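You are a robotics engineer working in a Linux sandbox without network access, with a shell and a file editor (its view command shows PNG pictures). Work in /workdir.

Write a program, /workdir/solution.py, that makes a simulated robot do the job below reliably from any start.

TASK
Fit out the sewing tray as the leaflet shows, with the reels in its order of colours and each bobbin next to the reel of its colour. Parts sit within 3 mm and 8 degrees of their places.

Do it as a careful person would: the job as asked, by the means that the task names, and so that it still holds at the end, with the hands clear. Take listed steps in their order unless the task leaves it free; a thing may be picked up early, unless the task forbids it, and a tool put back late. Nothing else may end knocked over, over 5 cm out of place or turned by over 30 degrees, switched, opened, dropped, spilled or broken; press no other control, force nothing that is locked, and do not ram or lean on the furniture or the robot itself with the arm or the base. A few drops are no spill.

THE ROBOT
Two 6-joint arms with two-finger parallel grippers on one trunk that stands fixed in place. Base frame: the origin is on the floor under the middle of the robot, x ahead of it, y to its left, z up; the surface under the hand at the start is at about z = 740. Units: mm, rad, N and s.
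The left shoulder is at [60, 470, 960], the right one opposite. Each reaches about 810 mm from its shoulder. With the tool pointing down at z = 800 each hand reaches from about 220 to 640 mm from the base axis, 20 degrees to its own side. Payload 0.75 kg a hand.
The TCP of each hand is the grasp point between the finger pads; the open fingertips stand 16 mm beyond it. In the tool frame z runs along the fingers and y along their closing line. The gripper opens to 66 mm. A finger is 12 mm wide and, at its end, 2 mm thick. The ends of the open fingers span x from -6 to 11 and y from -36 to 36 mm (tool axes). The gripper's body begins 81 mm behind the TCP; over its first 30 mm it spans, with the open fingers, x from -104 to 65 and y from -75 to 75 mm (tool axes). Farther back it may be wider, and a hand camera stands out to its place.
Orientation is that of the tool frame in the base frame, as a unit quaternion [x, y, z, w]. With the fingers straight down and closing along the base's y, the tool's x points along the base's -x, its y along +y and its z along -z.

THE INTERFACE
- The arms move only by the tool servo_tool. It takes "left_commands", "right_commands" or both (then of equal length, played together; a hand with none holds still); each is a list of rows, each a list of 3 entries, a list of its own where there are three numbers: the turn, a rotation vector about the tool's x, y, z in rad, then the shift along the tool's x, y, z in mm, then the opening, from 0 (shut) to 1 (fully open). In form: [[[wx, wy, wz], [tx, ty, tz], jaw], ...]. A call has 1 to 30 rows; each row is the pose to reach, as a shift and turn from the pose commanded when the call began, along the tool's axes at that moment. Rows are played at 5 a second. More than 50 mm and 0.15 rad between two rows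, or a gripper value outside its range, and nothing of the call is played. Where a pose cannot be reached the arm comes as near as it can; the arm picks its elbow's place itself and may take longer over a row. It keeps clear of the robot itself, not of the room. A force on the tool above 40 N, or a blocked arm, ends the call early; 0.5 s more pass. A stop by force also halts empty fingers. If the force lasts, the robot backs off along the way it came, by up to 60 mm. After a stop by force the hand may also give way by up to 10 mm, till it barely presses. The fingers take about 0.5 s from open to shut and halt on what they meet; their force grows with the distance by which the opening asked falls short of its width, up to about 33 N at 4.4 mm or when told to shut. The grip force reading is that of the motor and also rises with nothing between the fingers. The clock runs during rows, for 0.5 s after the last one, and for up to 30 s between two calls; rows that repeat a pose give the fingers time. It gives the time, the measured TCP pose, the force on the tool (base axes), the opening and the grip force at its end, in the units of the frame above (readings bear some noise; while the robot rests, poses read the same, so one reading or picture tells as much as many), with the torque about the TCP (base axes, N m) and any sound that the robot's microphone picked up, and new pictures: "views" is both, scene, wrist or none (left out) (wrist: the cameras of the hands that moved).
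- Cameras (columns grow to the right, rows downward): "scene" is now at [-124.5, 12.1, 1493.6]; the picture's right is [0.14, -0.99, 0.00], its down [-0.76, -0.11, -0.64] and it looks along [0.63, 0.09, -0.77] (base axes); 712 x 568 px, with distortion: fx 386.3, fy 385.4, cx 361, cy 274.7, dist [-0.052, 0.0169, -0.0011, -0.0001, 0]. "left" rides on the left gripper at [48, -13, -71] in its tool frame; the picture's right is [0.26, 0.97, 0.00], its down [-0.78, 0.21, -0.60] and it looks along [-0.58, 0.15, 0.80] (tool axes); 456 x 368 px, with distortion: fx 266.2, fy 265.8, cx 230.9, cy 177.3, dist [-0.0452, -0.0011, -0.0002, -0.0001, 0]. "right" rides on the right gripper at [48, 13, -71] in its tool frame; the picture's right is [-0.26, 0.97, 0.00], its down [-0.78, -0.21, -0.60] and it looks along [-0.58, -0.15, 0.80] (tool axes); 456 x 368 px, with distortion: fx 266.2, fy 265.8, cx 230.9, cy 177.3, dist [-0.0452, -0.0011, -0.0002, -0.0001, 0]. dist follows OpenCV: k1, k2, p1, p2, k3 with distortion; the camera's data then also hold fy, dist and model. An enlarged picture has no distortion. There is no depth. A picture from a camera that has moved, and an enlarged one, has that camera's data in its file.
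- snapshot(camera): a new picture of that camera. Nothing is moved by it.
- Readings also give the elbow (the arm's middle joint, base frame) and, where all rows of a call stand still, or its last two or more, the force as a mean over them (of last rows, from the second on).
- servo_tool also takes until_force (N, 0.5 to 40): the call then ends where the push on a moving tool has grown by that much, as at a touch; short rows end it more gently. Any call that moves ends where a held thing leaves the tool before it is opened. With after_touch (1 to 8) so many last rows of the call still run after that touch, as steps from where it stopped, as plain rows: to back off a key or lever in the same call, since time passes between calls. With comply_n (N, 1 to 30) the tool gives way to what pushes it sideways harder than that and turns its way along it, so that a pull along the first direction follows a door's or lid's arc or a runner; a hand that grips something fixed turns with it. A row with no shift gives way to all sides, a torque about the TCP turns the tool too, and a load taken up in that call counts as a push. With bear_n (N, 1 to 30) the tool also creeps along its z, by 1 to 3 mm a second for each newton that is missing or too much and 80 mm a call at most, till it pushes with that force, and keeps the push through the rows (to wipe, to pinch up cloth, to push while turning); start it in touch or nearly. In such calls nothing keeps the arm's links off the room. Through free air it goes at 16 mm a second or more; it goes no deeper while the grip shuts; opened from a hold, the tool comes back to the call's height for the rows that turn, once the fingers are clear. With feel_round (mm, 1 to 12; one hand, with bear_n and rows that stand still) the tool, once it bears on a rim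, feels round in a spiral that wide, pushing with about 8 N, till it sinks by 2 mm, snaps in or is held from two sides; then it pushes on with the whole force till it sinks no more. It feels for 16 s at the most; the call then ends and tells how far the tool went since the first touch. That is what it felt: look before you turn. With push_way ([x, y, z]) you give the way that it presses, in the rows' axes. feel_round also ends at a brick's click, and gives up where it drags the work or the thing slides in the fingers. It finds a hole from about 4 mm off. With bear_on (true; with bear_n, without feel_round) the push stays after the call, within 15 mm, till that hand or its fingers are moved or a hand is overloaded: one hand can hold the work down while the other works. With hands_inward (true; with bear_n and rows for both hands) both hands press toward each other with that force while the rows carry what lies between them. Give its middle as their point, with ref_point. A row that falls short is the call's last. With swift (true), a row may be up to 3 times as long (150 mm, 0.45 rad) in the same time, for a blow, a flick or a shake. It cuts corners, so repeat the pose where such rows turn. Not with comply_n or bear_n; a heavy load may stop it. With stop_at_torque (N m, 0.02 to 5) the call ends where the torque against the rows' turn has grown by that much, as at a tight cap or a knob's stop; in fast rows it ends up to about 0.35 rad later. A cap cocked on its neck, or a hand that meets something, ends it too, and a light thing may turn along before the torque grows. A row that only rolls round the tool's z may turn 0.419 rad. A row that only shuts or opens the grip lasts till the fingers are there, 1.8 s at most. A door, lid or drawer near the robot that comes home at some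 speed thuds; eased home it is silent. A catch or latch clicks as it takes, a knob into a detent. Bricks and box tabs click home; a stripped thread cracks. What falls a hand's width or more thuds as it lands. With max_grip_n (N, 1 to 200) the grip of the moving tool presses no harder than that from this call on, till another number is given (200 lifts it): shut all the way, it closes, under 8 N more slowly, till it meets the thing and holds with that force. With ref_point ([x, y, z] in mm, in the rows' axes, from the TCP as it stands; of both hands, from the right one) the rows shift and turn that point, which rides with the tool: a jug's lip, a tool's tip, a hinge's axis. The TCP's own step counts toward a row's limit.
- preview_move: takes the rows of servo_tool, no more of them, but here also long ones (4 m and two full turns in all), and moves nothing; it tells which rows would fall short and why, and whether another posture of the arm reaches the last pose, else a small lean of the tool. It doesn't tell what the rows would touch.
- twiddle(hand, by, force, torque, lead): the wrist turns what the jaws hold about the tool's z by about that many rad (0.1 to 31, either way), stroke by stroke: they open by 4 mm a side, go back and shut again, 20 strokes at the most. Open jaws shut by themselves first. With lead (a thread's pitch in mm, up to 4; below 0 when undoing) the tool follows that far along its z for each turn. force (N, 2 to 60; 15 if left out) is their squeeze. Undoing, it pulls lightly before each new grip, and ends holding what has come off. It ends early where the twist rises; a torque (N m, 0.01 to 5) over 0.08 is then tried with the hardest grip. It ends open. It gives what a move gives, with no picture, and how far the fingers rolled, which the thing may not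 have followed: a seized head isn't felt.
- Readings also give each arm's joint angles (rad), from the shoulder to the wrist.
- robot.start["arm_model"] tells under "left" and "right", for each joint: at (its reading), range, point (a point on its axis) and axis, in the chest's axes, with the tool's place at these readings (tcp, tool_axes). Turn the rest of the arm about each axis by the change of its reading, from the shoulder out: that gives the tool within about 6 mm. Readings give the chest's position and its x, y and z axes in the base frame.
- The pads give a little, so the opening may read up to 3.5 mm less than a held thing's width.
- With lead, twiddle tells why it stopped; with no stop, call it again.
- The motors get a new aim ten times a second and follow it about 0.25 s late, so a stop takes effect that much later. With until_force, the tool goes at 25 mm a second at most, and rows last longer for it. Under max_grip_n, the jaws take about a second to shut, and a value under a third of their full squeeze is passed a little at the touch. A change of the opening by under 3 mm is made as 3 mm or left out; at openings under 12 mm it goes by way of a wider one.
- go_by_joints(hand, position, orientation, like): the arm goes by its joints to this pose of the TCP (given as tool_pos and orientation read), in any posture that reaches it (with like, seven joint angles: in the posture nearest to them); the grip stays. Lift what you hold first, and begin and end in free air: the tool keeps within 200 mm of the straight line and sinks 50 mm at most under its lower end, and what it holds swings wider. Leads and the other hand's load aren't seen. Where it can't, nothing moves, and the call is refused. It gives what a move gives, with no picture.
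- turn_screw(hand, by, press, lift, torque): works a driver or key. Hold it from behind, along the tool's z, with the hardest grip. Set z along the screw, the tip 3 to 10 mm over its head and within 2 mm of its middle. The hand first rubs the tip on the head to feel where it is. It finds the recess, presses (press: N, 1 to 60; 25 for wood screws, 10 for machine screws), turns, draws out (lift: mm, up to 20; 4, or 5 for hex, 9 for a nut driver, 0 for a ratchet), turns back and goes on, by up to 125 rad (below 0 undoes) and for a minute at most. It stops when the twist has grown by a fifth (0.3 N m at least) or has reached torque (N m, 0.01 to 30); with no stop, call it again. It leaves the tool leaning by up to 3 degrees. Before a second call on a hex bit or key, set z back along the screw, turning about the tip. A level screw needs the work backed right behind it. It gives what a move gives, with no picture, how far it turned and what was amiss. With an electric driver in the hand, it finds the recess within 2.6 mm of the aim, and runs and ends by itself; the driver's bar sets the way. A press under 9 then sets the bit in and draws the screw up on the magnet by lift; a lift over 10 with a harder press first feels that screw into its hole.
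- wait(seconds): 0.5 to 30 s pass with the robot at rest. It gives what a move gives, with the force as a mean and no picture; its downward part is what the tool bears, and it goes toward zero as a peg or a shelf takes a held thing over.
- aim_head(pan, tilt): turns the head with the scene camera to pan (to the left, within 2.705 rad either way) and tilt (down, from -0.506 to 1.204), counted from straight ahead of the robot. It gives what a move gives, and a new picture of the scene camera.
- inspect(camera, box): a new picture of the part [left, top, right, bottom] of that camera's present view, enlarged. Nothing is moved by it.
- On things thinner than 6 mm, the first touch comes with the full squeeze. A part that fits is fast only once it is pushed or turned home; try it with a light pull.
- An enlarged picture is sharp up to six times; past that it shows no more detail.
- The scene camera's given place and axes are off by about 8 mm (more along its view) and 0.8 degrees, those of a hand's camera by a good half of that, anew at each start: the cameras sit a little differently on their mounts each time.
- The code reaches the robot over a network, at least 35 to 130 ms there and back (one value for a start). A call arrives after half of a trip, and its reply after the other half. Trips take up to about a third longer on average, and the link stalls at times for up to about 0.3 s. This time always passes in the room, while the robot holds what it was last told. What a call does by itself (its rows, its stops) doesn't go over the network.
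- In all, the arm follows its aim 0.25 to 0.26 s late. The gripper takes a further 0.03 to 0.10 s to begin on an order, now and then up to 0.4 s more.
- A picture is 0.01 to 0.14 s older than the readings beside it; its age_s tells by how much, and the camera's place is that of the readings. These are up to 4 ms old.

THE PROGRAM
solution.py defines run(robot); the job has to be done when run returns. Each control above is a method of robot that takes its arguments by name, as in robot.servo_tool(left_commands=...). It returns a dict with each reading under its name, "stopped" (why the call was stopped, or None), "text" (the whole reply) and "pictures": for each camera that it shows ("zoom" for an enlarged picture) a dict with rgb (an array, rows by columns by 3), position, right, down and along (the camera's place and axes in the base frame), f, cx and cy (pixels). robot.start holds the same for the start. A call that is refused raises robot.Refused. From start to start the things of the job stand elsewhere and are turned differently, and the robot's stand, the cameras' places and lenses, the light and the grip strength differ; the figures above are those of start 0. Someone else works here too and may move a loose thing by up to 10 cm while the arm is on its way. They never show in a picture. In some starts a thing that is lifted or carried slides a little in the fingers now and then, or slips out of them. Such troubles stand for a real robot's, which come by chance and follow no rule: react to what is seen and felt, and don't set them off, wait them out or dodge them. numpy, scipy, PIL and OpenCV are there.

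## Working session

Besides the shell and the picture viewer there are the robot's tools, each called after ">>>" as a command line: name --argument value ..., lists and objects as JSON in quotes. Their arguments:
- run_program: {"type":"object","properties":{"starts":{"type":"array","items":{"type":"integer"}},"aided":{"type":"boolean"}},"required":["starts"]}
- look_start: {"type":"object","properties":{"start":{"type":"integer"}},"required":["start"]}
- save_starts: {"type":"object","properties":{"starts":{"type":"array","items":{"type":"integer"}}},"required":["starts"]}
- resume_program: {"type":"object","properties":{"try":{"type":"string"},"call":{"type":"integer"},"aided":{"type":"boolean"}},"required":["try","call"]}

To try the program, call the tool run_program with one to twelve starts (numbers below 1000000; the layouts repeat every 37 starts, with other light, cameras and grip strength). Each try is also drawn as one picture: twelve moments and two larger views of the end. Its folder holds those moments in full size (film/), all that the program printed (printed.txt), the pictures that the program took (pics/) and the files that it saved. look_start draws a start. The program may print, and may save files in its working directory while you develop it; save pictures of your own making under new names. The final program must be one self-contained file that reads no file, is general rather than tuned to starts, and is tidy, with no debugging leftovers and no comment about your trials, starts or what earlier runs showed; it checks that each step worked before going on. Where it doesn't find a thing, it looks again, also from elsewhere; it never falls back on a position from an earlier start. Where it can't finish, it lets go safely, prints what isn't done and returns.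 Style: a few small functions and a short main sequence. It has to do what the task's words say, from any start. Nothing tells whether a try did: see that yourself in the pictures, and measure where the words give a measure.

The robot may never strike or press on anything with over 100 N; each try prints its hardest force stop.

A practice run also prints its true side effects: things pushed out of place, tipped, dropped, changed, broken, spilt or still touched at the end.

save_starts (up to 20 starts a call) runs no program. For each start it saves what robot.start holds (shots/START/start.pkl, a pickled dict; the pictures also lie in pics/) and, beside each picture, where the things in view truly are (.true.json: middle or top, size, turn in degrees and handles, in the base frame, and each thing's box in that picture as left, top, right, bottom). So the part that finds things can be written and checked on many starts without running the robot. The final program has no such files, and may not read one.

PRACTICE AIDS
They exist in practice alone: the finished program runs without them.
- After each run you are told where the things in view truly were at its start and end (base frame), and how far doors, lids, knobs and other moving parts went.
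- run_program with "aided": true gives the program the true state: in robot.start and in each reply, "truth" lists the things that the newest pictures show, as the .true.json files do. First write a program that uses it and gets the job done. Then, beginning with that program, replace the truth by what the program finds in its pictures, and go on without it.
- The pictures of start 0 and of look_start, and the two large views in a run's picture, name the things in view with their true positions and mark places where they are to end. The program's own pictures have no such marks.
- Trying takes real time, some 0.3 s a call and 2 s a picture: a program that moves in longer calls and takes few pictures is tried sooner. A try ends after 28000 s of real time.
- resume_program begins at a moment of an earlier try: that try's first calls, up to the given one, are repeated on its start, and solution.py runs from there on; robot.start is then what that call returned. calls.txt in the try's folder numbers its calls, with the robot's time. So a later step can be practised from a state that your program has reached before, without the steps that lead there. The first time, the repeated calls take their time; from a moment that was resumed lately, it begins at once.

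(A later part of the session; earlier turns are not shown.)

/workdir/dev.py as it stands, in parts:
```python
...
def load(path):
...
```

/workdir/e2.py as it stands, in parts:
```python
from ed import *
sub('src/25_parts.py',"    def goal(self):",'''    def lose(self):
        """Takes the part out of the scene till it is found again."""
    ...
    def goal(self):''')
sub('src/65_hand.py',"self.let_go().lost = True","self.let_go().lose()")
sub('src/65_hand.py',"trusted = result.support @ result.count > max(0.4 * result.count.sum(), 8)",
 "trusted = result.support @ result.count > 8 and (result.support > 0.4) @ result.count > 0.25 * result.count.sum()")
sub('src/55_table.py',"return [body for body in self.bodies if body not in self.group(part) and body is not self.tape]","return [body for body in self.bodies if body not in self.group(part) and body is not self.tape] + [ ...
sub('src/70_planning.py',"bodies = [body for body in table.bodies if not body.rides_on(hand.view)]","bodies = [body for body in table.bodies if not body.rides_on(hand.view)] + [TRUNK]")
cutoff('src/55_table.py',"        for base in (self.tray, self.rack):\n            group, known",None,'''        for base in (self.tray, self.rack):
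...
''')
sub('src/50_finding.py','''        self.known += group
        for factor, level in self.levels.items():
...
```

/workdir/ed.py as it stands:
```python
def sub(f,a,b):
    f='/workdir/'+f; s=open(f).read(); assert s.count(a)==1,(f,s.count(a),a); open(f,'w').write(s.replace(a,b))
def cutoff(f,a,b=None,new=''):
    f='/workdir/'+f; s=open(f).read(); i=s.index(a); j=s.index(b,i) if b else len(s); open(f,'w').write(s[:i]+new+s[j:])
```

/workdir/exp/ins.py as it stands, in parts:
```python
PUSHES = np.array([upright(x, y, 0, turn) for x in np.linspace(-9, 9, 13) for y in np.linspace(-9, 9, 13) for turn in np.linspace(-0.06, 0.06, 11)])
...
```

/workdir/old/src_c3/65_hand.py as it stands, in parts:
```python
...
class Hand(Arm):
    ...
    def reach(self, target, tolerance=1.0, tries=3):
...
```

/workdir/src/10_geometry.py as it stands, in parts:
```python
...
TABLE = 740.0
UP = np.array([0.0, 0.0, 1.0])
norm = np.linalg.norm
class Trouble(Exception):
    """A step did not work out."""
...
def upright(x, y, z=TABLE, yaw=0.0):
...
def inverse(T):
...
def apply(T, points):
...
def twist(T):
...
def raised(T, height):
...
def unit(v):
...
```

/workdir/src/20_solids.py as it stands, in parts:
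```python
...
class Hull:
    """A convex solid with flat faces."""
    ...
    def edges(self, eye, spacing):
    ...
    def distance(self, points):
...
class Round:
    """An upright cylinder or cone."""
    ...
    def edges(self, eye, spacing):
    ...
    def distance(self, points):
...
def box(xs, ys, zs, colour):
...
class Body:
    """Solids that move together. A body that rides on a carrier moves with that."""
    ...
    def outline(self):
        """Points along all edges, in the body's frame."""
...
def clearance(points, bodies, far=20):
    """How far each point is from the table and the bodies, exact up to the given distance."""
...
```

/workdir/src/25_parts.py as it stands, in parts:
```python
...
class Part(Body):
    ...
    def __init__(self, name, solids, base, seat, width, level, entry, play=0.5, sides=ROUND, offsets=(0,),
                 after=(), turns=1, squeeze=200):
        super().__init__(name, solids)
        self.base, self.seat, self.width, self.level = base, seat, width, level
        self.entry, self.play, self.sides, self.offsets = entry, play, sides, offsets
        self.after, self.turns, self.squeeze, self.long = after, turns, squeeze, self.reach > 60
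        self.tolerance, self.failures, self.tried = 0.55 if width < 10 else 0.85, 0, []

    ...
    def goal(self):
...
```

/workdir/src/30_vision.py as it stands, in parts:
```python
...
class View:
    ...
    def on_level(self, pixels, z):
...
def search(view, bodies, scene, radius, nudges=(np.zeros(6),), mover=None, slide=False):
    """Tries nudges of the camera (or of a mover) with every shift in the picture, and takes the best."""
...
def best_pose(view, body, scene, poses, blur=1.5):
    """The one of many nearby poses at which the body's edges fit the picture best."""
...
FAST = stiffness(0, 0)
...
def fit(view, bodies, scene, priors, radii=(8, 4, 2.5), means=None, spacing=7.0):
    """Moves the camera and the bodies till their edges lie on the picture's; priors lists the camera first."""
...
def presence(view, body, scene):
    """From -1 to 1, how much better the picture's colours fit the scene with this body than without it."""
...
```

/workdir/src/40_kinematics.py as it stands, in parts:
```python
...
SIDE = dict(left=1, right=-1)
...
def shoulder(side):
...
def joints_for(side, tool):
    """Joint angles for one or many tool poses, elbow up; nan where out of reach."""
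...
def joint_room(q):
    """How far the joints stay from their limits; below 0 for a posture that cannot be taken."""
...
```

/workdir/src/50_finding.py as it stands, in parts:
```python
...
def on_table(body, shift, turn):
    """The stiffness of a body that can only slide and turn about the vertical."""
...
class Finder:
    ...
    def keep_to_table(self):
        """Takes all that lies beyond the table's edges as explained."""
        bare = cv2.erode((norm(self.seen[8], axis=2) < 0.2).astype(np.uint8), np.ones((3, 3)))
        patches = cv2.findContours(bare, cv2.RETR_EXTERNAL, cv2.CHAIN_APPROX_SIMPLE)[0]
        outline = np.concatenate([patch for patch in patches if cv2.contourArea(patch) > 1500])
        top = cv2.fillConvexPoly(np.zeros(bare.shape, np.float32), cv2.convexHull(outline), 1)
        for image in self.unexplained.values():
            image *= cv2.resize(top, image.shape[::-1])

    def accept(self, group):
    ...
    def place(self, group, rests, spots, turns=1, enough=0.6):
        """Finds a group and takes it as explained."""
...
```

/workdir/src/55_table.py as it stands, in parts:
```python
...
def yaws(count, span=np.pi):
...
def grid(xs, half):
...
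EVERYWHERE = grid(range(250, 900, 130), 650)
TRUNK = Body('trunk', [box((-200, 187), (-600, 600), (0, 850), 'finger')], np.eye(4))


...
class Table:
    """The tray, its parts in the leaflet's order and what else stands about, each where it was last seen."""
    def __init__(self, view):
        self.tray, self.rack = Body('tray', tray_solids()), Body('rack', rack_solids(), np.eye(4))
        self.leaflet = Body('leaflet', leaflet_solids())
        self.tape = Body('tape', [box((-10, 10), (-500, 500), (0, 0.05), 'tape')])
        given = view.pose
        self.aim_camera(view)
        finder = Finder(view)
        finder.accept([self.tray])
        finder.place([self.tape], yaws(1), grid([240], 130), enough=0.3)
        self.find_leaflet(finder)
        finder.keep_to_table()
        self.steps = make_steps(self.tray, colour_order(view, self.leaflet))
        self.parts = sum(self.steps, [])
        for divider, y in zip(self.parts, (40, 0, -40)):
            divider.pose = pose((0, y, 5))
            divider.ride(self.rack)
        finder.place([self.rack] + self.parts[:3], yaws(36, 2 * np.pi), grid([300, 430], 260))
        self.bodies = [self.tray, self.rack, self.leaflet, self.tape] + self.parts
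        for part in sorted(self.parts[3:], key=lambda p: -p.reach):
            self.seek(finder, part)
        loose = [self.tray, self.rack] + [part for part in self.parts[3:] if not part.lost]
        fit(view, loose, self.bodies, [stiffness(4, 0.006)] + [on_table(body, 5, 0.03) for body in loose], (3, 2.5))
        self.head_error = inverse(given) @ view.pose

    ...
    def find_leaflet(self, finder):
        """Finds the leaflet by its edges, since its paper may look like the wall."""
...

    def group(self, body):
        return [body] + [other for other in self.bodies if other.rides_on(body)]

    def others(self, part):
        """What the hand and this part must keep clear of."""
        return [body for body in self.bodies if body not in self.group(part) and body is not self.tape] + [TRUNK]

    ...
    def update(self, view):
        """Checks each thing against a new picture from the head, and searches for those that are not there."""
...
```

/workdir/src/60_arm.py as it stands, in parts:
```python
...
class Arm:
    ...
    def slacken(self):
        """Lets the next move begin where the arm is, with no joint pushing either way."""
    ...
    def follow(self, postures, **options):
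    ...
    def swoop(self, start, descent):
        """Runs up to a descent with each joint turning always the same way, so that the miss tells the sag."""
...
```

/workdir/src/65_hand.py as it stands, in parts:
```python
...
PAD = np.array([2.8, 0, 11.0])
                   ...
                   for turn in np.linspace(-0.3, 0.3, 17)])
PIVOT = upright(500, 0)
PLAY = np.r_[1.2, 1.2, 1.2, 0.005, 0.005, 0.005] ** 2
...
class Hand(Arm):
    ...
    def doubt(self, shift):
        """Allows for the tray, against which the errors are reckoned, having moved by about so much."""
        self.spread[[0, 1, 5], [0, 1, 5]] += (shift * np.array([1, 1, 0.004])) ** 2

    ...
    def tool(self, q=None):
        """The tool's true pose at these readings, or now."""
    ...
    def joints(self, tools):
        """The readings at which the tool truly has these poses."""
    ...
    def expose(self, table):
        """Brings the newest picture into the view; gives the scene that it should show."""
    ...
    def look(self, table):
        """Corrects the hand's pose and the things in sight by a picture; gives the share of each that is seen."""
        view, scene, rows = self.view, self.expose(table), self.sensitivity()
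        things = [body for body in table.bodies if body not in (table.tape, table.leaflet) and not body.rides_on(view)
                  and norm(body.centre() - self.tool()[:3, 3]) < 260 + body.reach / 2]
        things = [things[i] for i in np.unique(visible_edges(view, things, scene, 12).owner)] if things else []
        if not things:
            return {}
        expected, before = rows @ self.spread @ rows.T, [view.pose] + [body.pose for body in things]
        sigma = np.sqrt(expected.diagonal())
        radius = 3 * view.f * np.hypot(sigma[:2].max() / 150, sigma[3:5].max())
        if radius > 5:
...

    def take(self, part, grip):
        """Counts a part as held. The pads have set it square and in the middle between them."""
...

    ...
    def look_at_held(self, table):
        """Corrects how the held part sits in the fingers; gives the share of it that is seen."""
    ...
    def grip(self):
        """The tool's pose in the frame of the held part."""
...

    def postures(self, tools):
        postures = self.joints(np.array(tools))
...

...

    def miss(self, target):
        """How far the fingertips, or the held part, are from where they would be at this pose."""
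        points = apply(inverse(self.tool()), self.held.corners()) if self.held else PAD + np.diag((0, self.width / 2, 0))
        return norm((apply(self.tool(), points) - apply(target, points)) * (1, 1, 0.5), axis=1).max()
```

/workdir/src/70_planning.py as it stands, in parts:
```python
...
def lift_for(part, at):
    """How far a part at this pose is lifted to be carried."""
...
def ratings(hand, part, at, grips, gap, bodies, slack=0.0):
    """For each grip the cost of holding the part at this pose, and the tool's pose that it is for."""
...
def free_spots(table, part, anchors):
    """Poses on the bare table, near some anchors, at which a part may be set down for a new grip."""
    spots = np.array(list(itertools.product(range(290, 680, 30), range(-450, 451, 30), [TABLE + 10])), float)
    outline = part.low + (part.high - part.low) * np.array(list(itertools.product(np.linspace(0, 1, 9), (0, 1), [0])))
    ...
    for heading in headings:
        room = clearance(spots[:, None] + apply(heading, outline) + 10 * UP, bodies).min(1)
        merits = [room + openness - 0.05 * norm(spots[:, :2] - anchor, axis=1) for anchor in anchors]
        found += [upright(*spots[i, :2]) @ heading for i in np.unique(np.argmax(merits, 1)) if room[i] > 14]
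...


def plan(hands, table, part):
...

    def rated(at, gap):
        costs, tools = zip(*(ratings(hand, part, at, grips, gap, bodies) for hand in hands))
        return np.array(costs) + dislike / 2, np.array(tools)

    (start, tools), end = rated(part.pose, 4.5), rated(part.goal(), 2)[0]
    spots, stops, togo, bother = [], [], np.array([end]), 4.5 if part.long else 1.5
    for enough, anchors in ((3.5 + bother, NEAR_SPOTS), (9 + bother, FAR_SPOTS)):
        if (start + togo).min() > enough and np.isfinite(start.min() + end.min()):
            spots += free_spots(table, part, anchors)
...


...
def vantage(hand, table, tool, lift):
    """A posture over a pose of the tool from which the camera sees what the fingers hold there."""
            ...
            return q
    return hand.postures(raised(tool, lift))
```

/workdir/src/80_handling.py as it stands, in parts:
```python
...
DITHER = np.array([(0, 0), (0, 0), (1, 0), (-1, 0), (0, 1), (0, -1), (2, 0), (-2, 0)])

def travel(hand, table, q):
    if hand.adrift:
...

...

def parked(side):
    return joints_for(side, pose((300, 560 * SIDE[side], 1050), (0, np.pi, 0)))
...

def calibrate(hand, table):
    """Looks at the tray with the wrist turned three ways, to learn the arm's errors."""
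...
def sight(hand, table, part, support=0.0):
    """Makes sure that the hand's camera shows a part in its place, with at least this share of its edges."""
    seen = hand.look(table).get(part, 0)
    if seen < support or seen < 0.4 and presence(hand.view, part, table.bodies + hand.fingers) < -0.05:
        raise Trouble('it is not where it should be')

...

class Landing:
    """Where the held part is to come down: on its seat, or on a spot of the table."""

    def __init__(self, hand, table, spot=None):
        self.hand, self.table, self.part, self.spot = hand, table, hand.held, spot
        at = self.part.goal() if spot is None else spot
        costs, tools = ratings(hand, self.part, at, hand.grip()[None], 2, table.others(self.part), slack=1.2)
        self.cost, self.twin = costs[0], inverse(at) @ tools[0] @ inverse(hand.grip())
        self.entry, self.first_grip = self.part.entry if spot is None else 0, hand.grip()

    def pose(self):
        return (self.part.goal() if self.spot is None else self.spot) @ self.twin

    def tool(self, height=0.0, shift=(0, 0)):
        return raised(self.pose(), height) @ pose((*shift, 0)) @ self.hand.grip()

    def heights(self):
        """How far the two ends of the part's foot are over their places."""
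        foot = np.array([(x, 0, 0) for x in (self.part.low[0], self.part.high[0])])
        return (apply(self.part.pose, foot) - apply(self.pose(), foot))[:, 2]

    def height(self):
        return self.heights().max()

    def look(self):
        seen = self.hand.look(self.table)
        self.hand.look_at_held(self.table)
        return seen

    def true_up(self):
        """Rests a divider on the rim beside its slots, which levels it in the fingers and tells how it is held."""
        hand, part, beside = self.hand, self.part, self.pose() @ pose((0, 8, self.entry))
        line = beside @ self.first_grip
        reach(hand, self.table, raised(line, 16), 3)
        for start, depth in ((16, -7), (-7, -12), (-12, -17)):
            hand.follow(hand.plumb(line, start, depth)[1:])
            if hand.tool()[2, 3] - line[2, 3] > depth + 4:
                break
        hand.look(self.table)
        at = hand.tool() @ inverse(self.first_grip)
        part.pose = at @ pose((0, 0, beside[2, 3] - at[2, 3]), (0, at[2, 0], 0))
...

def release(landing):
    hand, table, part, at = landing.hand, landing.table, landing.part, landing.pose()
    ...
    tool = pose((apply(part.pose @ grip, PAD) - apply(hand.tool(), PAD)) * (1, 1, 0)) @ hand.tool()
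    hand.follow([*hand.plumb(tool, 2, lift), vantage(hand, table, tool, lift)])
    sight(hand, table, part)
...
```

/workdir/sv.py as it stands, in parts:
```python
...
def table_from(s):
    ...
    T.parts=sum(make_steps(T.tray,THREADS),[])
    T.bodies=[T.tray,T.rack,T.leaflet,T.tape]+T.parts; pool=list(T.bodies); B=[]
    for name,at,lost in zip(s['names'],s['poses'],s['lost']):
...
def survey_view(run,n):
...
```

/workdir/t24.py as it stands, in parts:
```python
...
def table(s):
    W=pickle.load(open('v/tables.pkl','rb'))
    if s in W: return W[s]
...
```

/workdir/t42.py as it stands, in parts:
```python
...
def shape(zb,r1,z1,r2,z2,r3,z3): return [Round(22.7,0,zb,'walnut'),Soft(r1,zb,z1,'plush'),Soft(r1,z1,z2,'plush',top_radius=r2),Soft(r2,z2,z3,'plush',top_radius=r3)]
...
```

View /workdir/v/a.png

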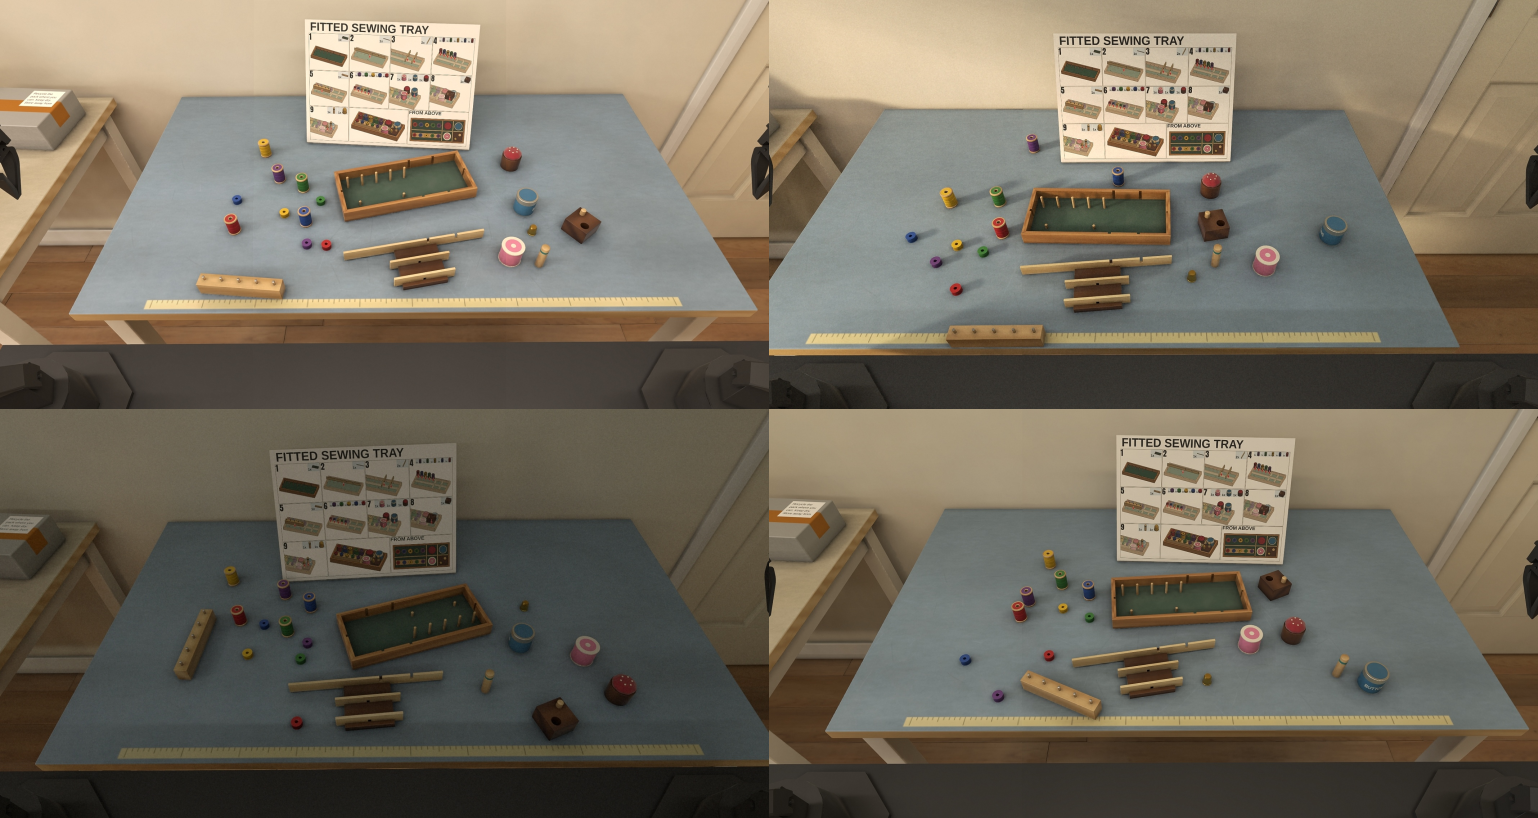

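```bash
cd /workdir
python3 - <<'E'
from ed import *
# --- table outline
sub('src/50_finding.py','''        """Takes all that lies beyond the table's edges as explained."""''','''        """Takes all that lies beyond the table's edges as explained; gives the corners of the table's top."""''')
sub('src/50_finding.py','''        outline = np.concatenate([patch for patch in patches if cv2.contourArea(patch) > 1500])
        top = cv2.fillConvexPoly(np.zeros(bare.shape, np.float32), cv2.convexHull(outline), 1)
        for image in self.unexplained.values():
            image *= cv2.resize(top, image.shape[::-1])
''','''        outline = cv2.convexHull(np.concatenate([patch for patch in patches if cv2.contourArea(patch) > 1500]))
        top = cv2.fillConvexPoly(np.zeros(bare.shape, np.float32), outline, 1)
        for image in self.unexplained.values():
            image *= cv2.resize(top, image.shape[::-1])
        return self.levels[8].on_level(outline[:, 0], TABLE)
''')
sub('src/55_table.py','''TRUNK = Body('trunk', [box((-200, 187), (-600, 600), (0, 850), 'finger')], np.eye(4))''',
'''TRUNK = Body('trunk', [box((-200, 187), (-600, 600), (0, 850), 'finger')]
             + [Round(95, 850, 1250, 'finger', shoulder(side)[:2]) for side in SIDE], np.eye(4))''')
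sub('src/55_table.py','''        finder.place([self.tape], yaws(1), grid([240], 130), enough=0.3)
        self.find_leaflet(finder)
        finder.keep_to_table()
''','''        self.find_leaflet(finder)
        corners = finder.keep_to_table()
        self.top, front = Hull(np.r_[corners - 200 * UP, corners + 200 * UP], 'table'), corners[:, 0].min()
        finder.place([self.tape], yaws(1), grid([front + 20], 260), enough=0.3)
        beyond = Body('beyond', [box((-300, front - 8), (-900, 900), (0, 0.05), 'finger')], upright(0, 0))
        self.backdrop = [self.leaflet, self.tape, beyond]
''')
sub('src/55_table.py','''        self.bodies = [self.tray, self.rack, self.leaflet, self.tape] + self.parts''','''        self.bodies = [self.tray, self.rack] + self.backdrop + self.parts''')
sub('src/55_table.py','''if body not in self.group(part) and body is not self.tape] + [TRUNK]''','''if body not in self.group(part) and body.high[2] > 1] + [TRUNK]''')
sub('src/65_hand.py','''if body not in (table.tape, table.leaflet) and''','''if body not in table.backdrop and''')
sub('src/70_planning.py','''        room = clearance(spots[:, None] + apply(heading, outline) + 10 * UP, bodies).min(1)
''','''        covered = spots[:, None] + apply(heading, outline)
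        inside = -table.top.distance(covered.reshape(-1, 3)).reshape(len(spots), -1)
        room = np.minimum(clearance(covered + 10 * UP, bodies), inside - 25).min(1)
''')
sub('src/70_planning.py','range(290, 680, 30)','range(275, 680, 30)')
# --- postures that give
cutoff('src/65_hand.py','    def postures(self, tools):','    def miss(self','''    def posture(self, tool, give=1.0):
        """The readings for a pose, which is drawn in toward the shoulder by up to so much if it is out of reach."""
        inward = unit((shoulder(self.side) - tool[:3, 3]) * (1, 1, 0))
        for shift in np.linspace(0, give, 6):
            q = self.joints(pose(shift * inward) @ tool)
            if joint_room(q) > -0.06:
                return q
        raise Trouble('a pose is out of reach')

    def plumb(self, tool, start, end):
        """The postures along the vertical through a pose, from one height over it to another."""
        heights = np.linspace(start, end, int(np.ceil(abs(end - start) / 8)) + 1)
        return [self.posture(raised(tool, height), 1 + 0.2 * (height - heights.min())) for height in heights]

''')
sub('src/65_hand.py','''        return norm((apply(self.tool(), points) - apply(target, points)) * (1, 1, 0.5), axis=1).max()''',
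'''        return norm((apply(self.tool(), points) - apply(target, points)) * (1, 1, 0.25 if self.held else 0.5), axis=1).max()''')
sub('src/65_hand.py','np.array([1, 1, 0.004])','np.array([1, 1, 0.005])')
sub('src/70_planning.py','    return hand.postures(raised(tool, lift))','    return hand.posture(raised(tool, lift), 20)')
E
grep -n "postures(" src/*.py
```

```text
src/80_handling.py:18:        hand.swoop(hand.postures(raised(tool, height)), descent)
src/80_handling.py:171:    travel(hand, table, hand.postures(landing.tool(lift_for(part, landing.pose()))))
```

```bash
cd /workdir && python3 - <<'E'
import glob,re,numpy as np
rows=[]
for f in sorted(glob.glob('runs/01[79]_*/trace.txt')+glob.glob('runs/020*/trace.txt')):
    last=None; via=False
    for l in open(f):
        if 'PLAN' in l: via='VIA' in l
        m=re.search(r'look (\d+) . corr .*? \| \S+ \S+ \S+ (.*)',l)
        if m: last=(m[1],{k:float(v) for k,v in (x.split(':') for x in m[2].split())})
        m=re.search(r'LAND (.*) h (\S+)',l)
        if m and not via and last: 
            s=last[1]; rows.append((f.split('/')[1],last[0],m[1],float(m[2]),s.get('trat',0),np.mean(list(s.values()) or [0]),max(list(s.values()) or [0])))
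a=np.array([r[4:] for r in rows]); print(len(a)); print(np.percentile(a,[1,2,5,10,25,50],axis=0).round(2))
import itertools
for k,g in itertools.groupby([r for r in rows if r[5]<0.45],key=lambda r:(r[0],r[2])):
    g=list(g); print(k,len(g),[(r[1],round(r[3]),r[4],round(r[5],2)) for r in g[:3]])
E
```

```text
3437
[[0.   0.   0.  ]
 [0.   0.   0.  ]
 [0.   0.26 0.48]
 [0.32 0.33 0.61]
 [0.51 0.61 0.83]
 [0.65 0.7  0.94]]
('017_start0', 'short divider') 7 [('49', 28, 0.0, np.float64(0.0)), ('70', 4, 0.0, np.float64(0.0)), ('71', 2, 0, np.float64(0.0))]
('017_start11', 'needle case') 1 [('396', -1, 0.63, np.float64(0.44))]
('017_start2', 'blue reel') 2 [('63', 4, 0.42, np.float64(0.27)), ('64', -1, 0.75, np.float64(0.3))]
('017_start2', 'red bobbin') 1 [('181', 0, 0.0, np.float64(0.0))]
('017_start4', 'pincushion') 3 [('407', 0, 0.84, np.float64(0.41)), ('408', -2, 0.0, np.float64(0.0)), ('409', -2, 0.0, np.float64(0.0))]
('017_start7', 'pincushion') 7 [('169', 15, 0, np.float64(0.0)), ('170', 5, 0, np.float64(0.0)), ('171', 4, 0, np.float64(0.0))]
('019_start11', 'short divider') 26 [('36', 20, 0.0, np.float64(0.0)), ('37', 16, 0.0, np.float64(0.0)), ('38', 36, 0.0, np.float64(0.0))]
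('019_start14', 'short divider') 35 [('26', 21, 0.0, np.float64(0.0)), ('27', 31, 0.0, np.float64(0.0)), ('42', 24, 0.0, np.float64(0.0))]
('019_start14', 'green reel') 5 [('287', 85, 0, np.float64(0.0)), ('288', 16, 0, np.float64(0.0)), ('289', 4, 0, np.float64(0.0))]
('019_start21', 'long divider') 2 [('24', 3, 0, np.float64(0.0)), ('25', 1, 0, np.float64(0.0))]
('019_start21', 'short divider') 15 [('53', 85, 0, np.float64(0.0)), ('54', 17, 0, np.float64(0.0)), ('55', 3, 0, np.float64(0.0))]
('019_start21', 'rail') 1 [('262', 14, 0.26, np.float64(0.43))]
('019_start3', 'yellow bobbin') 8 [('199', 14, 0.0, np.float64(0.0)), ('200', 19, 0.43, np.float64(0.15)), ('203', 15, 0.0, np.float64(0.0))]
('019_start3', 'green bobbin') 4 [('215', 42, 0.4, np.float64(0.14)), ('216', 22, 0.0, np.float64(0.0)), ('217', 6, 0.0, np.float64(0.0))]
('019_start3', 'purple bobbin') 5 [('225', 40, 0.45, np.float64(0.22)), ('226', 24, 0.0, np.float64(0.0)), ('227', 6, 0.0, np.float64(0.0))]
('019_start33', 'long divider') 5 [('23', 5, 0.0, np.float64(0.0)), ('24', 0, 0, np.float64(0.0)), ('99', 11, 0, np.float64(0.0))]
('019_start6', 'long divider') 19 [('21', 87, 0, np.float64(0.0)), ('22', 14, 0, np.float64(0.0)), ('23', 4, 0, np.float64(0.0))]
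('019_start6', 'short divider') 14 [('160', 16, 0, np.float64(0.0)), ('161', 3, 0, np.float64(0.0)), ('162', 0, 0, np.float64(0.0))]
('020_start11', 'long divider') 1 [('22', 75, 0.0, np.float64(0.0))]
('020_start21', 'long divider') 1 [('33', 58, 0.59, np.float64(0.32))]
('020_start3', 'long divider') 8 [('77', 37, 0.65, np.float64(0.32)), ('79', 28, 0.64, np.float64(0.32)), ('80', 28, 0.63, np.float64(0.32))]
('020_start3', 'short divider') 247 [('244', 27, 0.51, np.float64(0.26)), ('245', 26, 0.49, np.float64(0.26)), ('246', 18, 0.48, np.float64(0.25))]
```

```bash
cd /workdir && python3 - <<'E'
from ed import *
sub('src/25_parts.py','''        self.after, self.turns, self.squeeze, self.long = after, turns, squeeze, self.reach > 60
        self.tolerance, self.failures, self.tried = 0.55 if width < 10 else 0.85, 0, []''','''        self.after, self.turns, self.squeeze = after, turns, squeeze
        self.long, self.flat, self.failures, self.tried = self.reach > 60, width < 10, 0, []''')
sub('src/65_hand.py','''PIVOT = upright(500, 0)''','''PUSHES = np.array([upright(x, y, 0, turn) for x in np.linspace(-12, 12, 13) for y in np.linspace(-12, 12, 13)
                   for turn in np.linspace(-0.09, 0.09, 13)])
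PIVOT = upright(500, 0)''')
sub('src/65_hand.py','''    def take(self, part, grip):''','''    def look_at_tray(self, table):
        """Looks, and seeks the tray anew if it has been pushed; tells whether it is seen well."""
        def seen_well():
            seen = [support for body, support in self.look(table).items() if body in table.group(tray)]
            return max(seen, default=0) > 0.45 and np.mean(seen) > 0.25

        tray, known, scene = table.tray, table.tray.pose, self.expose(table)
        if seen_well():
            return True
        tray.pose = best_pose(self.view, tray, scene, known @ PUSHES, 2.5)
        if fit(self.view, [tray], scene, [FAST, on_table(tray, 3, 0.015)], (7, 4, 2.5)).support[0] > 0.45 and seen_well():
            return True
        tray.pose = known
        return False

    def take(self, part, grip):''')
cutoff('src/80_handling.py','DITHER','def travel','''DITHER = 0.6 * np.array([(0, 0), (0, 0), (1, 0), (-1, 0), (0, 1), (0, -1), (2, 0), (-2, 0)])


''')
sub('src/80_handling.py','hand.swoop(hand.postures(raised(tool, height)), descent)','hand.swoop(hand.posture(raised(tool, height), 1 + 0.2 * height), descent)')
cutoff('src/80_handling.py','def parked','def calibrate','''def parked(side, loaded=False):
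    """A posture out of the way, with room around the hand if it holds something."""
    return joints_for(side, pose((400 if loaded else 300, 560 * SIDE[side], 1050), (0, np.pi, 0)))


def park(hand, table):
    if norm(hand.q - parked(hand.side, hand.held)) > 0.2:
        travel(hand, table, parked(hand.side, hand.held))


''')
sub('src/80_handling.py','''    if seen < support or seen < 0.4 and presence(hand.view, part, table.bodies + hand.fingers) < -0.05:
        raise''','''    if seen < 0.4 and presence(hand.view, part, table.bodies + hand.fingers) < (0.35 if seen < support else -0.25):
        raise''')
sub('src/80_handling.py','''    """Makes sure that the hand's camera shows a part in its place, with at least this share of its edges."""''','''    """Makes sure that the hand's camera shows a part in its place, by this share of its edges or by its colours."""''')
cutoff('src/80_handling.py','class Landing:','def release','''class Landing:
    """Where the held part is to come down: on its seat, or on a spot of the table."""

    def __init__(self, hand, table, spot=None):
        self.hand, self.table, self.part, self.spot = hand, table, hand.held, spot
        at = self.part.goal() if spot is None else spot
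        costs, tools = ratings(hand, self.part, at, hand.grip()[None], 2, table.others(self.part), slack=1.2)
        self.cost, self.twin = costs[0], inverse(at) @ tools[0] @ inverse(hand.grip())
        self.entry, self.first_grip, self.shift = self.part.entry if spot is None else 0, hand.grip(), np.zeros(2)

    def pose(self):
        return (self.part.goal() if self.spot is None else self.spot) @ self.twin

    def tool(self, height=0.0):
        return self.pose() @ pose((*self.shift, height)) @ self.hand.grip()

    def misses(self):
        """How far the two ends of the part's foot are from their places, in the axes of the place."""
        foot = np.array([(x, 0, 0) for x in (self.part.low[0], self.part.high[0])])
        return apply(inverse(self.pose()) @ self.part.pose, foot) - foot

    def height(self):
        return self.misses()[:, 2].max()

    def is_down(self):
        """A divider that is caught by one end pivots in the fingers, so it is judged by its height under them."""
        if not self.part.flat:
            return self.height() < (3.5 if self.part.long else 5.5)
        shares = 0.5 + np.array([-0.5, 0.5]) * apply(self.first_grip, PAD)[0] / self.part.high[0]
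        return shares @ self.misses()[:, 2] < min(0.6 * self.part.entry * shares.min(), 4) and self.height() < 9

    def look(self, touched=False):
        """Corrects the poses of hand and part. Before the part has touched anything, the tray must be in sight."""
        if not self.entry:
            self.hand.look(self.table)
        else:
            self.hand.doubt(1.2 * touched)
            if not self.hand.look_at_tray(self.table) and not touched:
                raise Trouble('the tray is not where it should be')
        self.hand.look_at_held(self.table)

    def true_up(self):
        """Rests a divider on the rim beside its slots, which levels it in the fingers and tells how it is held."""
        hand, part, beside = self.hand, self.part, self.pose() @ pose((0, 8, self.entry))
        line = beside @ self.first_grip
        reach(hand, self.table, raised(line, 16), 3)
        for start, depth in ((16, -7), (-7, -12), (-12, -17)):
            hand.follow(hand.plumb(line, start, depth)[1:])
            if hand.tool()[2, 3] - line[2, 3] > depth + 4:
                break
        hand.doubt(1)
        hand.look(self.table)
        at = hand.tool() @ inverse(self.first_grip)
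        part.pose = at @ pose((0, 0, beside[2, 3] - at[2, 3]), (0, at[2, 0], 0))
        hand.taken = part.local
        hand.slacken()
        hand.follow(hand.plumb(hand.tool(), 0, 16))
        self.look()

    def line_up(self, height, tolerance):
        """Brings the part to a height over its place."""
        for _ in range(3):
            reach(self.hand, self.table, self.tool(height), tolerance, 4)
            self.look(touched=height < self.entry)
            if self.hand.miss(self.tool(height)) < 1.45 * tolerance:
                break

    def engage(self):
        """Lets a close-fitting part into the mouth of its seat, sliding it round on the rim where it catches."""
        hand, height, depth = self.hand, self.entry + (7 if self.part.long else 4), self.entry - 6
        self.line_up(height, 0.9)
        for radius in (0,) if self.part.flat else (0, 0.8, 1.5):
            circle = [pose((radius * np.cos(a), radius * np.sin(a), 0)) for a in np.arange(8) * np.pi / 4] + [np.eye(4)]
            hand.follow(hand.plumb(self.tool(), height, depth)[1:]
                        + [hand.posture(step @ self.tool(depth)) for step in circle if radius])
            self.look(touched=True)
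            if self.height() < self.entry - 3.5:
                hand.slacken()
                return True
            self.shift, height = (self.shift - 0.6 * self.misses()[:, :2].mean(0)).clip(-2.5, 2.5), depth
        return False

    def lower(self, line):
        """Lowers the part along a pose of the tool; tells whether it has come down."""
        for press in (1.5, 3, 4):
            over, before = self.tool()[2, 3] - line[2, 3], self.height()
            self.hand.follow(self.hand.plumb(line, over + before, over - press)[1:])
            self.look(touched=True)
            if not 1.5 < self.height() < 7 or self.height() > before - 0.7 and self.is_down():
                break
            line = self.tool()
        return self.is_down()

    def attempt(self):
        """One try at setting the part down from just above; where it fails, the part is drawn out again."""
        hand = self.hand
        if self.entry and self.part.flat:
            self.true_up()
        if self.entry and self.part.play < 2:
            down = self.engage() and self.lower(hand.tool())
            hand.slacken()
        else:
            self.line_up(3, 1.0 if self.entry else 3)
            down = self.lower(hand.tool(hand.asked))
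        if not down:
            hand.follow(hand.plumb(hand.tool(), 0, max(self.entry + 16 - self.misses()[:, 2].min(), 5)))
            hand.doubt(1)
            self.look()
        return down


def place(landing):
    hand, table, part = landing.hand, landing.table, landing.part
    if np.isinf(landing.cost):
        raise Trouble('it cannot be set down as it is held')
    travel(hand, table, hand.posture(landing.tool(lift_for(part, landing.pose())), 20))
    landing.look()
    reach(hand, table, landing.tool(landing.entry + 14), 2.5)
    landing.look()
    for dither in DITHER:
        landing.shift = 0.6 * landing.shift + dither
        if landing.attempt():
            return release(landing)
    raise Trouble('it does not go in')


''')
sub('src/80_handling.py','''    hand.follow([*hand.plumb(tool, 2, lift), vantage(hand, table, tool, lift)])''','''    hand.follow(hand.plumb(tool, 2, lift) + [vantage(hand, table, tool, lift)])''')
# planning without the trunk if no grip
sub('src/70_planning.py','''    (start, tools), end = rated(part.pose, 4.5), rated(part.goal(), 2)[0]
''','''    (start, tools), end = rated(part.pose, 4.5), rated(part.goal(), 2)[0]
    if np.isinf(start.min()):
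        start, tools = rated(part.pose, 2.5, 1.0)
''')
sub('src/70_planning.py','''    def rated(at, gap):
        costs, tools = zip(*(ratings(hand, part, at, grips, gap, bodies) for hand in hands))''','''    def rated(at, gap, slack=0.0):
        costs, tools = zip(*(ratings(hand, part, at, grips, gap, bodies, slack) for hand in hands))''')
E
grep -n "def diag" -A25 t47.py | head -50; cat t50.py | head -30
```

```text
11:def diag(H,T,part,at,gap):
12-    grips,_=grips_of(part); bodies=T.others(part)
13-    for h in H:
14-        tools=(part.twins(at)[:,None]@grips).reshape(-1,4,4); q=h.joints(tools); q2=h.joints(raised(tools,lift_for(part,at)))
15-        room=np.minimum(joint_room(q),joint_room(q2)); ok=room>-0.3
16-        if not ok.any(): print('  ',h.side,'none'); continue
17-        gaps=gaps_at(tools[ok],*gripper_points(opening_for(part,gap)),bodies)
18-        sc=np.minimum(room[ok]*30,gaps); 
19-        for i in np.argsort(-sc)[:3]:
20-            t=tools[ok][i]; per={b.name:round(gaps_at(t[None],*gripper_points(opening_for(part,gap)),[b])[0],1) for b in bodies}
21-            g=np.flatnonzero(ok)[i]%len(grips)
22-            print('  ',h.side,'room %.2f gap %.1f'%(room[ok][i],gaps[i]),'tilt %.0f'%np.degrees(np.arcsin(-grips[g][2,0])),'off %.0f'%apply(grips[g],PAD)[0],q[ok][i],q2[ok][i],min(per,key=per.get))
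23-if __name__=='__main__':
24-  for run,n,names in (('017_start6',56,['blue reel']),('017_start11',40,['short divider','rail']),('017_start11',192,['green bobbin'])):
25-    _,T=survey_of(run,n); H=hands_of(run,n)
26-    for name in names:
27-        p=[p for p in T.parts if p.name==name][-1]
28-        print(run,name,p.pose[:2,3],'->',p.goal()[:2,3],round(np.degrees(yaw_of(p.goal()))))
29-        print(' from') ; diag(H,T,p,p.pose,4.5) if 'reel' in name else 0
30-        print(' to'); diag(H,T,p,p.goal(),2) if 'reel' not in name else 0
from core import *
import sys; a=sys.argv[1:]; sys.argv=sys.argv[:1]
from t24 import mk,table
from t47 import diag
for s,i in zip(a[::2],a[1::2]):
    s,i=int(s),int(i); H=mk(s); T=table(s)
    for p in T.parts[:i]: p.ride(None); p.pose=p.goal(); p.ride(p.base)
    p=T.parts[i]; print(s,p.name,p.pose[:2,3],round(np.degrees(yaw_of(p.pose))),'->',p.goal()[:2,3],round(np.degrees(yaw_of(p.goal()))))
    grips,_=grips_of(p)
    for nm,at,gap in (('from',p.pose,4.5),('to',p.goal(),2)):
        ok=[[('%.0f/%.0f'%(np.degrees(np.arcsin(-g[2,0])),apply(g,PAD)[0])) for g,c in zip(grips,ratings(h,p,at,grips,gap,T.others(p))[0]) if np.isfinite(c)] for h in H]
        print(' ',nm,[sorted(set(o))[:14] for o in ok])
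        if not any(ok): diag(H,T,p,at,gap)
```

```bash
cd /workdir && export OMP_NUM_THREADS=1 && python3 - <<'E'
from ed import *
sub('src/80_handling.py','''            self.look(touched=True)
            if self.height() < self.entry - 3.5:
                hand.slacken()
                return True
            self.shift, height = (self.shift - 0.6 * self.misses()[:, :2].mean(0)).clip(-2.5, 2.5), depth
''','''            self.look(touched=True)
            self.shift, height = (self.shift - 0.6 * self.misses()[:, :2].mean(0)).clip(-2.5, 2.5), depth
            if self.height() < self.entry - 3.5:
                hand.slacken()
                return True
''')
sub('src/80_handling.py','''            line = self.tool()
''','''            line = self.pose() @ self.hand.grip()
''')
E
cat > t53.py <<'E'
"""first survey offline on saved survey001 of runs -> v/tables2.pkl"""
from sv import *
import sys,glob,os
from multiprocessing import Pool
def one(run):
    v=survey_view(run,1); t0=time.time()
    try: T=Table(v)
    except Trouble as e: print(run,e); return None
    print(run,'%ds'%(time.time()-t0),'top',T.top.low[:2].round(),T.top.high[:2].round(),'tape',twist(T.tape.pose)[[0,1,5]].round(2),'lost',[p.name for p in T.parts if p.lost],flush=True)
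    return T
if __name__=='__main__':
    runs=sys.argv[1:]
    with Pool(2) as p: R=p.map(one,runs)
    old=pickle.load(open('v/tables2.pkl','rb')) if os.path.exists('v/tables2.pkl') else {}
    old.update({int(r.split('start')[1]):T for r,T in zip(runs,R)}); pickle.dump(old,open('v/tables2.pkl','wb'))
E
python3 t53.py 019_start{0,3,6,11,12,14,21,33} 017_start{2,4,5,7,8}
```

```text
019_start0 11s top [ 227. -536.] [924. 782.] tape [248.76 114.56   0.02] lost []
019_start6 11s top [ 276. -793.] [971. 596.] tape [297.31 -40.16   0.01] lost []
019_start3 10s top [ 283. -702.] [1084.  590.] tape [297.46 -42.38   0.01] lost []
019_start11 11s top [ 229. -684.] [905. 600.] tape [240.74 -53.87   0.  ] lost []
019_start12 11s top [ 274. -980.] [974. 482.] tape [ 292.71 -146.95   -0.02] lost []
019_start21 12s top [ 296. -692.] [984. 729.] tape [308.98 -59.26   0.  ] lost []
019_start14 9s top [ 235. -695.] [921. 592.] tape [250.68 -61.14  -0.01] lost []
019_start33 9s top [ 231. -541.] [905. 749.] tape [240.76  90.09   0.01] lost []
017_start2 10s top [ 234. -746.] [917. 537.] tape [248.06 -92.39  -0.  ] lost []
017_start5 10s top [ 235. -644.] [911. 639.] tape [248.3    9.27  -0.01] lost []
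017_start4 11s top [ 246. -922.] [1089.  689.] tape [256.03  34.44  -0.  ] lost []
017_start7 9s top [ 282. -598.] [968. 687.] tape [298.    36.34  -0.01] lost []
017_start8 9s top [ 231. -745.] [914. 537.] tape [ 247.01 -113.82   -0.01] lost []
```

```bash
cd /workdir && export OMP_NUM_THREADS=1 && python3 - <<'E'
from ed import *
sub('src/50_finding.py','''gives the corners of the table's top."""''','''gives points on the table's outline."""''')
sub('src/50_finding.py','''        outline = cv2.convexHull(np.concatenate([patch for patch in patches if cv2.contourArea(patch) > 1500]))
        top = cv2.fillConvexPoly(np.zeros(bare.shape, np.float32), outline, 1)''','''        outline = np.concatenate([patch for patch in patches if cv2.contourArea(patch) > 1500])
        top = cv2.fillConvexPoly(np.zeros(bare.shape, np.float32), cv2.convexHull(outline), 1)''')
sub('src/50_finding.py','on_level(outline[:, 0], TABLE)','on_level(outline[:, 0], TABLE)[:, :2]')
sub('src/55_table.py','''        corners = finder.keep_to_table()
        self.top, front = Hull(np.r_[corners - 200 * UP, corners + 200 * UP], 'table'), corners[:, 0].min()
''','''        outline = finder.keep_to_table()
        self.sides, front = ConvexHull(outline[outline[:, 0] < 800]).equations, outline[:, 0].min()
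''')
sub('src/55_table.py','''    def group(self, body):''','''    def margin(self, points):
        """How far inside the table's edges the points are."""
        return -(points[..., :2] @ self.sides[:, :2].T + self.sides[:, 2]).max(-1)

    def group(self, body):''')
sub('src/70_planning.py','''        inside = -table.top.distance(covered.reshape(-1, 3)).reshape(len(spots), -1)
        room = np.minimum(clearance(covered + 10 * UP, bodies), inside - 25).min(1)
''','''        room = np.minimum(clearance(covered + 10 * UP, bodies), table.margin(covered) - 20).min(1)
''')
sub('t53.py',"'top',T.top.low[:2].round(),T.top.high[:2].round(),","'margins',T.margin(np.array([(300,0),(500,450),(500,-450.)])).round(),")
sub('t24.py',"v/tables.pkl","v/tables2.pkl")
sub('sv.py',"    T.bodies=[T.tray,T.rack,T.leaflet,T.tape]+T.parts;","    T.backdrop=[T.leaflet,T.tape,Body('beyond',[box((-300,220),(-900,900),(0,.05),'finger')],upright(0,0))]; T.sides=np.array([(-1,0,230.),(0,1,-600),(0,-1,-600)])\n    T.bodies=[T.tray,T.rack]+T.backdrop+T.parts;")
E
python3 t53.py 019_start{0,3,6,11,12,14,21,33} 017_start{2,4,5,7,8} | cut -c1-60; (python3 t24.py 3 6 11 12 & python3 t24.py 14 21 33 0; wait)
```

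```text
019_start0 10s margins [ 61. 269.  82.] tape [248.76 114.56 
019_start6 12s margins [ 16. 143. 210.] tape [297.31 -40.16 
019_start11 9s margins [ 71. 150. 230.] tape [240.74 -53.87 
019_start3 11s margins [ 13. 140. 209.] tape [297.46 -42.38 
019_start12 9s margins [ 15.  29. 222.] tape [ 292.71 -146.9
019_start21 13s margins [  2. 204. 201.] tape [308.98 -59.26
019_start14 10s margins [ 59. 140. 244.] tape [250.68 -61.14
019_start33 9s margins [ 59. 248.  90.] tape [240.76  90.09 
017_start2 11s margins [ 64.  86. 265.] tape [248.06 -92.39 
017_start5 11s margins [ 62. 188. 193.] tape [248.3    9.27 
017_start4 10s margins [ 53. 236. 201.] tape [256.03  34.44 
017_start7 9s margins [ 14. 209. 145.] tape [298.    36.34  
017_start8 9s margins [ 65.  85. 268.] tape [ 247.01 -113.82
3 23 4s lond:r-25/105 ^ ^ ^
6 23 4s ^ ^ ^
14 27 9s rair:l+0/-0@
21 21 2s lond:l-40/-75 ^ grer:l+55/-0
33 19 5s rail FAIL
11 27 9s lond:r-10/-0@ yelr:l+55/-0 rair:l+0/0@
0 20 5s 
12 25 7s rair:l+0/-0@
```

```bash
cd /workdir && export OMP_NUM_THREADS=1 && python3 t50.py 33 8 | cut -c1-200; cat exp/e6.py | head -30
```

```text
33 rail [234.73 271.13] 91 -> [484.42 175.62] -91
  from [[], []]
   left room 0.35 gap -5.3 tilt 0 off -68 [-0.99  0.33  2.22 -0.    0.6   0.56] [-0.99  0.11  2.16 -0.    0.87  0.56] trunk
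   left room 0.35 gap -5.3 tilt 0 off 68 [-0.99  0.33  2.22 -0.    0.6   0.56] [-0.99  0.11  2.16 -0.    0.87  0.56] trunk
   left room 0.34 gap -5.3 tilt 0 off -68 [-0.98  0.32  2.23 -0.    0.59 -2.57] [-0.98  0.1   2.18 -0.    0.87 -2.57] trunk
   right room -0.01 gap -23.5 tilt 30 off -68 [ 1.27  1.22  0.54  0.2   0.89 -0.4 ] [ 1.27  1.13  0.44  0.18  1.08 -0.36] trunk
   right room -0.01 gap -23.5 tilt 30 off 68 [ 1.27  1.22  0.54  0.2   0.89 -0.4 ] [ 1.27  1.13  0.44  0.18  1.08 -0.36] trunk
   right room 0.02 gap -26.3 tilt -30 off 68 [1.27 1.19 0.62 0.21 0.85 2.73] [1.27 1.08 0.55 0.18 1.02 2.77] trunk
  to [['-10/-17', '-10/-34', '-10/-51', '-10/-68', '-10/0', '-10/17', '-10/34', '-10/51', '-10/68', '-20/-17', '-20/-34', '-20/-51', '-20/-68', '-20/0'], []]
def run(robot):
    arm=Arm(robot,'left'); out=open('o.txt','w')
    home=pose((350,270,950),(0,np.pi,0)); arm.resync(joints_for('left',home)); at=forward('left',arm.aim)
    def ok(T):
        s=twist(inverse(at)@T); r=robot.preview_move(left_commands=[[s[3:].tolist(),s[:3].tolist(),0.5]])
        return r['text']
    print(ok(pose((200,270,760),(0,np.pi,0))),file=out); good=ok(pose((350,270,800),(0,np.pi,0))); print(good,file=out)
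    for y in (270,100,470):
      for roll,tilt in ((0,0),(np.pi/2,0),(2.6,0),(0,0.5)):
        row=[]
        for z in (750,775,800,825,850,880):
            lo,hi=120,380
            for _ in range(7):
                x=(lo+hi)/2; T=pose((x,y,z))@pose(turn=(0,np.pi-tilt,0))@pose(turn=(0,0,roll))
                t=ok(T)
                if t[:25]==good[:25]: hi=x
                else: lo=x; why=t
            row.append(round(hi))
        print(y,round(roll,1),tilt,row,why[:200].replace('\n',' '),file=out,flush=True)
```

```bash
cd /workdir && cut -c1-220 runs/018_start0/o.txt
```

```text
left hand would fall short: row 1 (row 1: the arm would meet the robot's body; short by 11.0 mm and 0.0 rad; no clear posture reaches the last pose from here; it does with the tool turned by [-0.192, 0.192, 0.0] rad abou
every row is in reach
270 0 0 [242, 205, 195, 189, 185, 122] left hand would fall short: row 1 (row 1: the arm would meet the robot's body; short by 5.0 mm and 0.0 rad; no clear posture reaches the last pose from here; it does with the tool t
270 1.6 0 [252, 238, 234, 222, 211, 122] left hand would fall short: row 1 (row 1: the arm would meet the robot's body; short by 4.0 mm and 0.035 rad; no clear posture reaches the last pose from here; it does with the to
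270 2.6 0 [234, 232, 224, 209, 197, 122] left hand would fall short: row 1 (row 1: the arm would meet the robot's body; short by 4.0 mm and 0.052 rad; no clear posture reaches the last pose from here; it does with the to
270 0 0.5 [274, 274, 250, 199, 179, 122] left hand would fall short: row 1 (row 1: the arm would meet the robot's body; short by 4.0 mm and 0.0 rad; no clear posture reaches the last pose from here; it does with the tool
100 0 0 [242, 205, 195, 189, 185, 122] left hand would fall short: row 1 (row 1: the arm would meet the robot's body; short by 5.0 mm and 0.0 rad; no clear posture reaches the last pose from here; it does with the tool t
100 1.6 0 [254, 238, 234, 222, 211, 122] left hand would fall short: row 1 (row 1: the arm would meet the robot's body; short by 6.0 mm and 0.035 rad; no clear posture reaches the last pose from here; it does with the to
100 2.6 0 [234, 232, 226, 211, 199, 122] left hand would fall short: row 1 (row 1: the arm would meet the robot's body; short by 3.0 mm and 0.035 rad; no clear posture reaches the last pose from here; it does with the to
100 0 0.5 [274, 274, 258, 199, 179, 122] left hand would fall short: row 1 (row 1: the arm would meet the robot's body; short by 4.0 mm and 0.0 rad; no clear posture reaches the last pose from here; it does with the tool
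470 0 0 [244, 234, 228, 211, 189, 181] left hand would fall short: row 1 (row 1: the arm would meet the robot's body; short by 3.0 mm and 0.0 rad; no clear posture reaches the last pose from here)
470 1.6 0 [254, 244, 242, 232, 222, 207] left hand would fall short: row 1 (row 1: the arm would meet the robot's body; short by 5.0 mm and 0.035 rad; no clear posture reaches the last pose from here; it does with the to
470 2.6 0 [272, 264, 250, 224, 213, 197] left hand would fall short: row 1 (row 1: the arm would meet the robot's body; short by 7.0 mm and 0.07 rad; no clear posture reaches the last pose from here; it does with the too
470 0 0.5 [380, 380, 380, 323, 254, 222] left hand would fall short: row 1 (row 1: the arm would meet the robot's body; short by 4.0 mm and 0.0 rad; no clear posture reaches the last pose from here; it does with the tool
```

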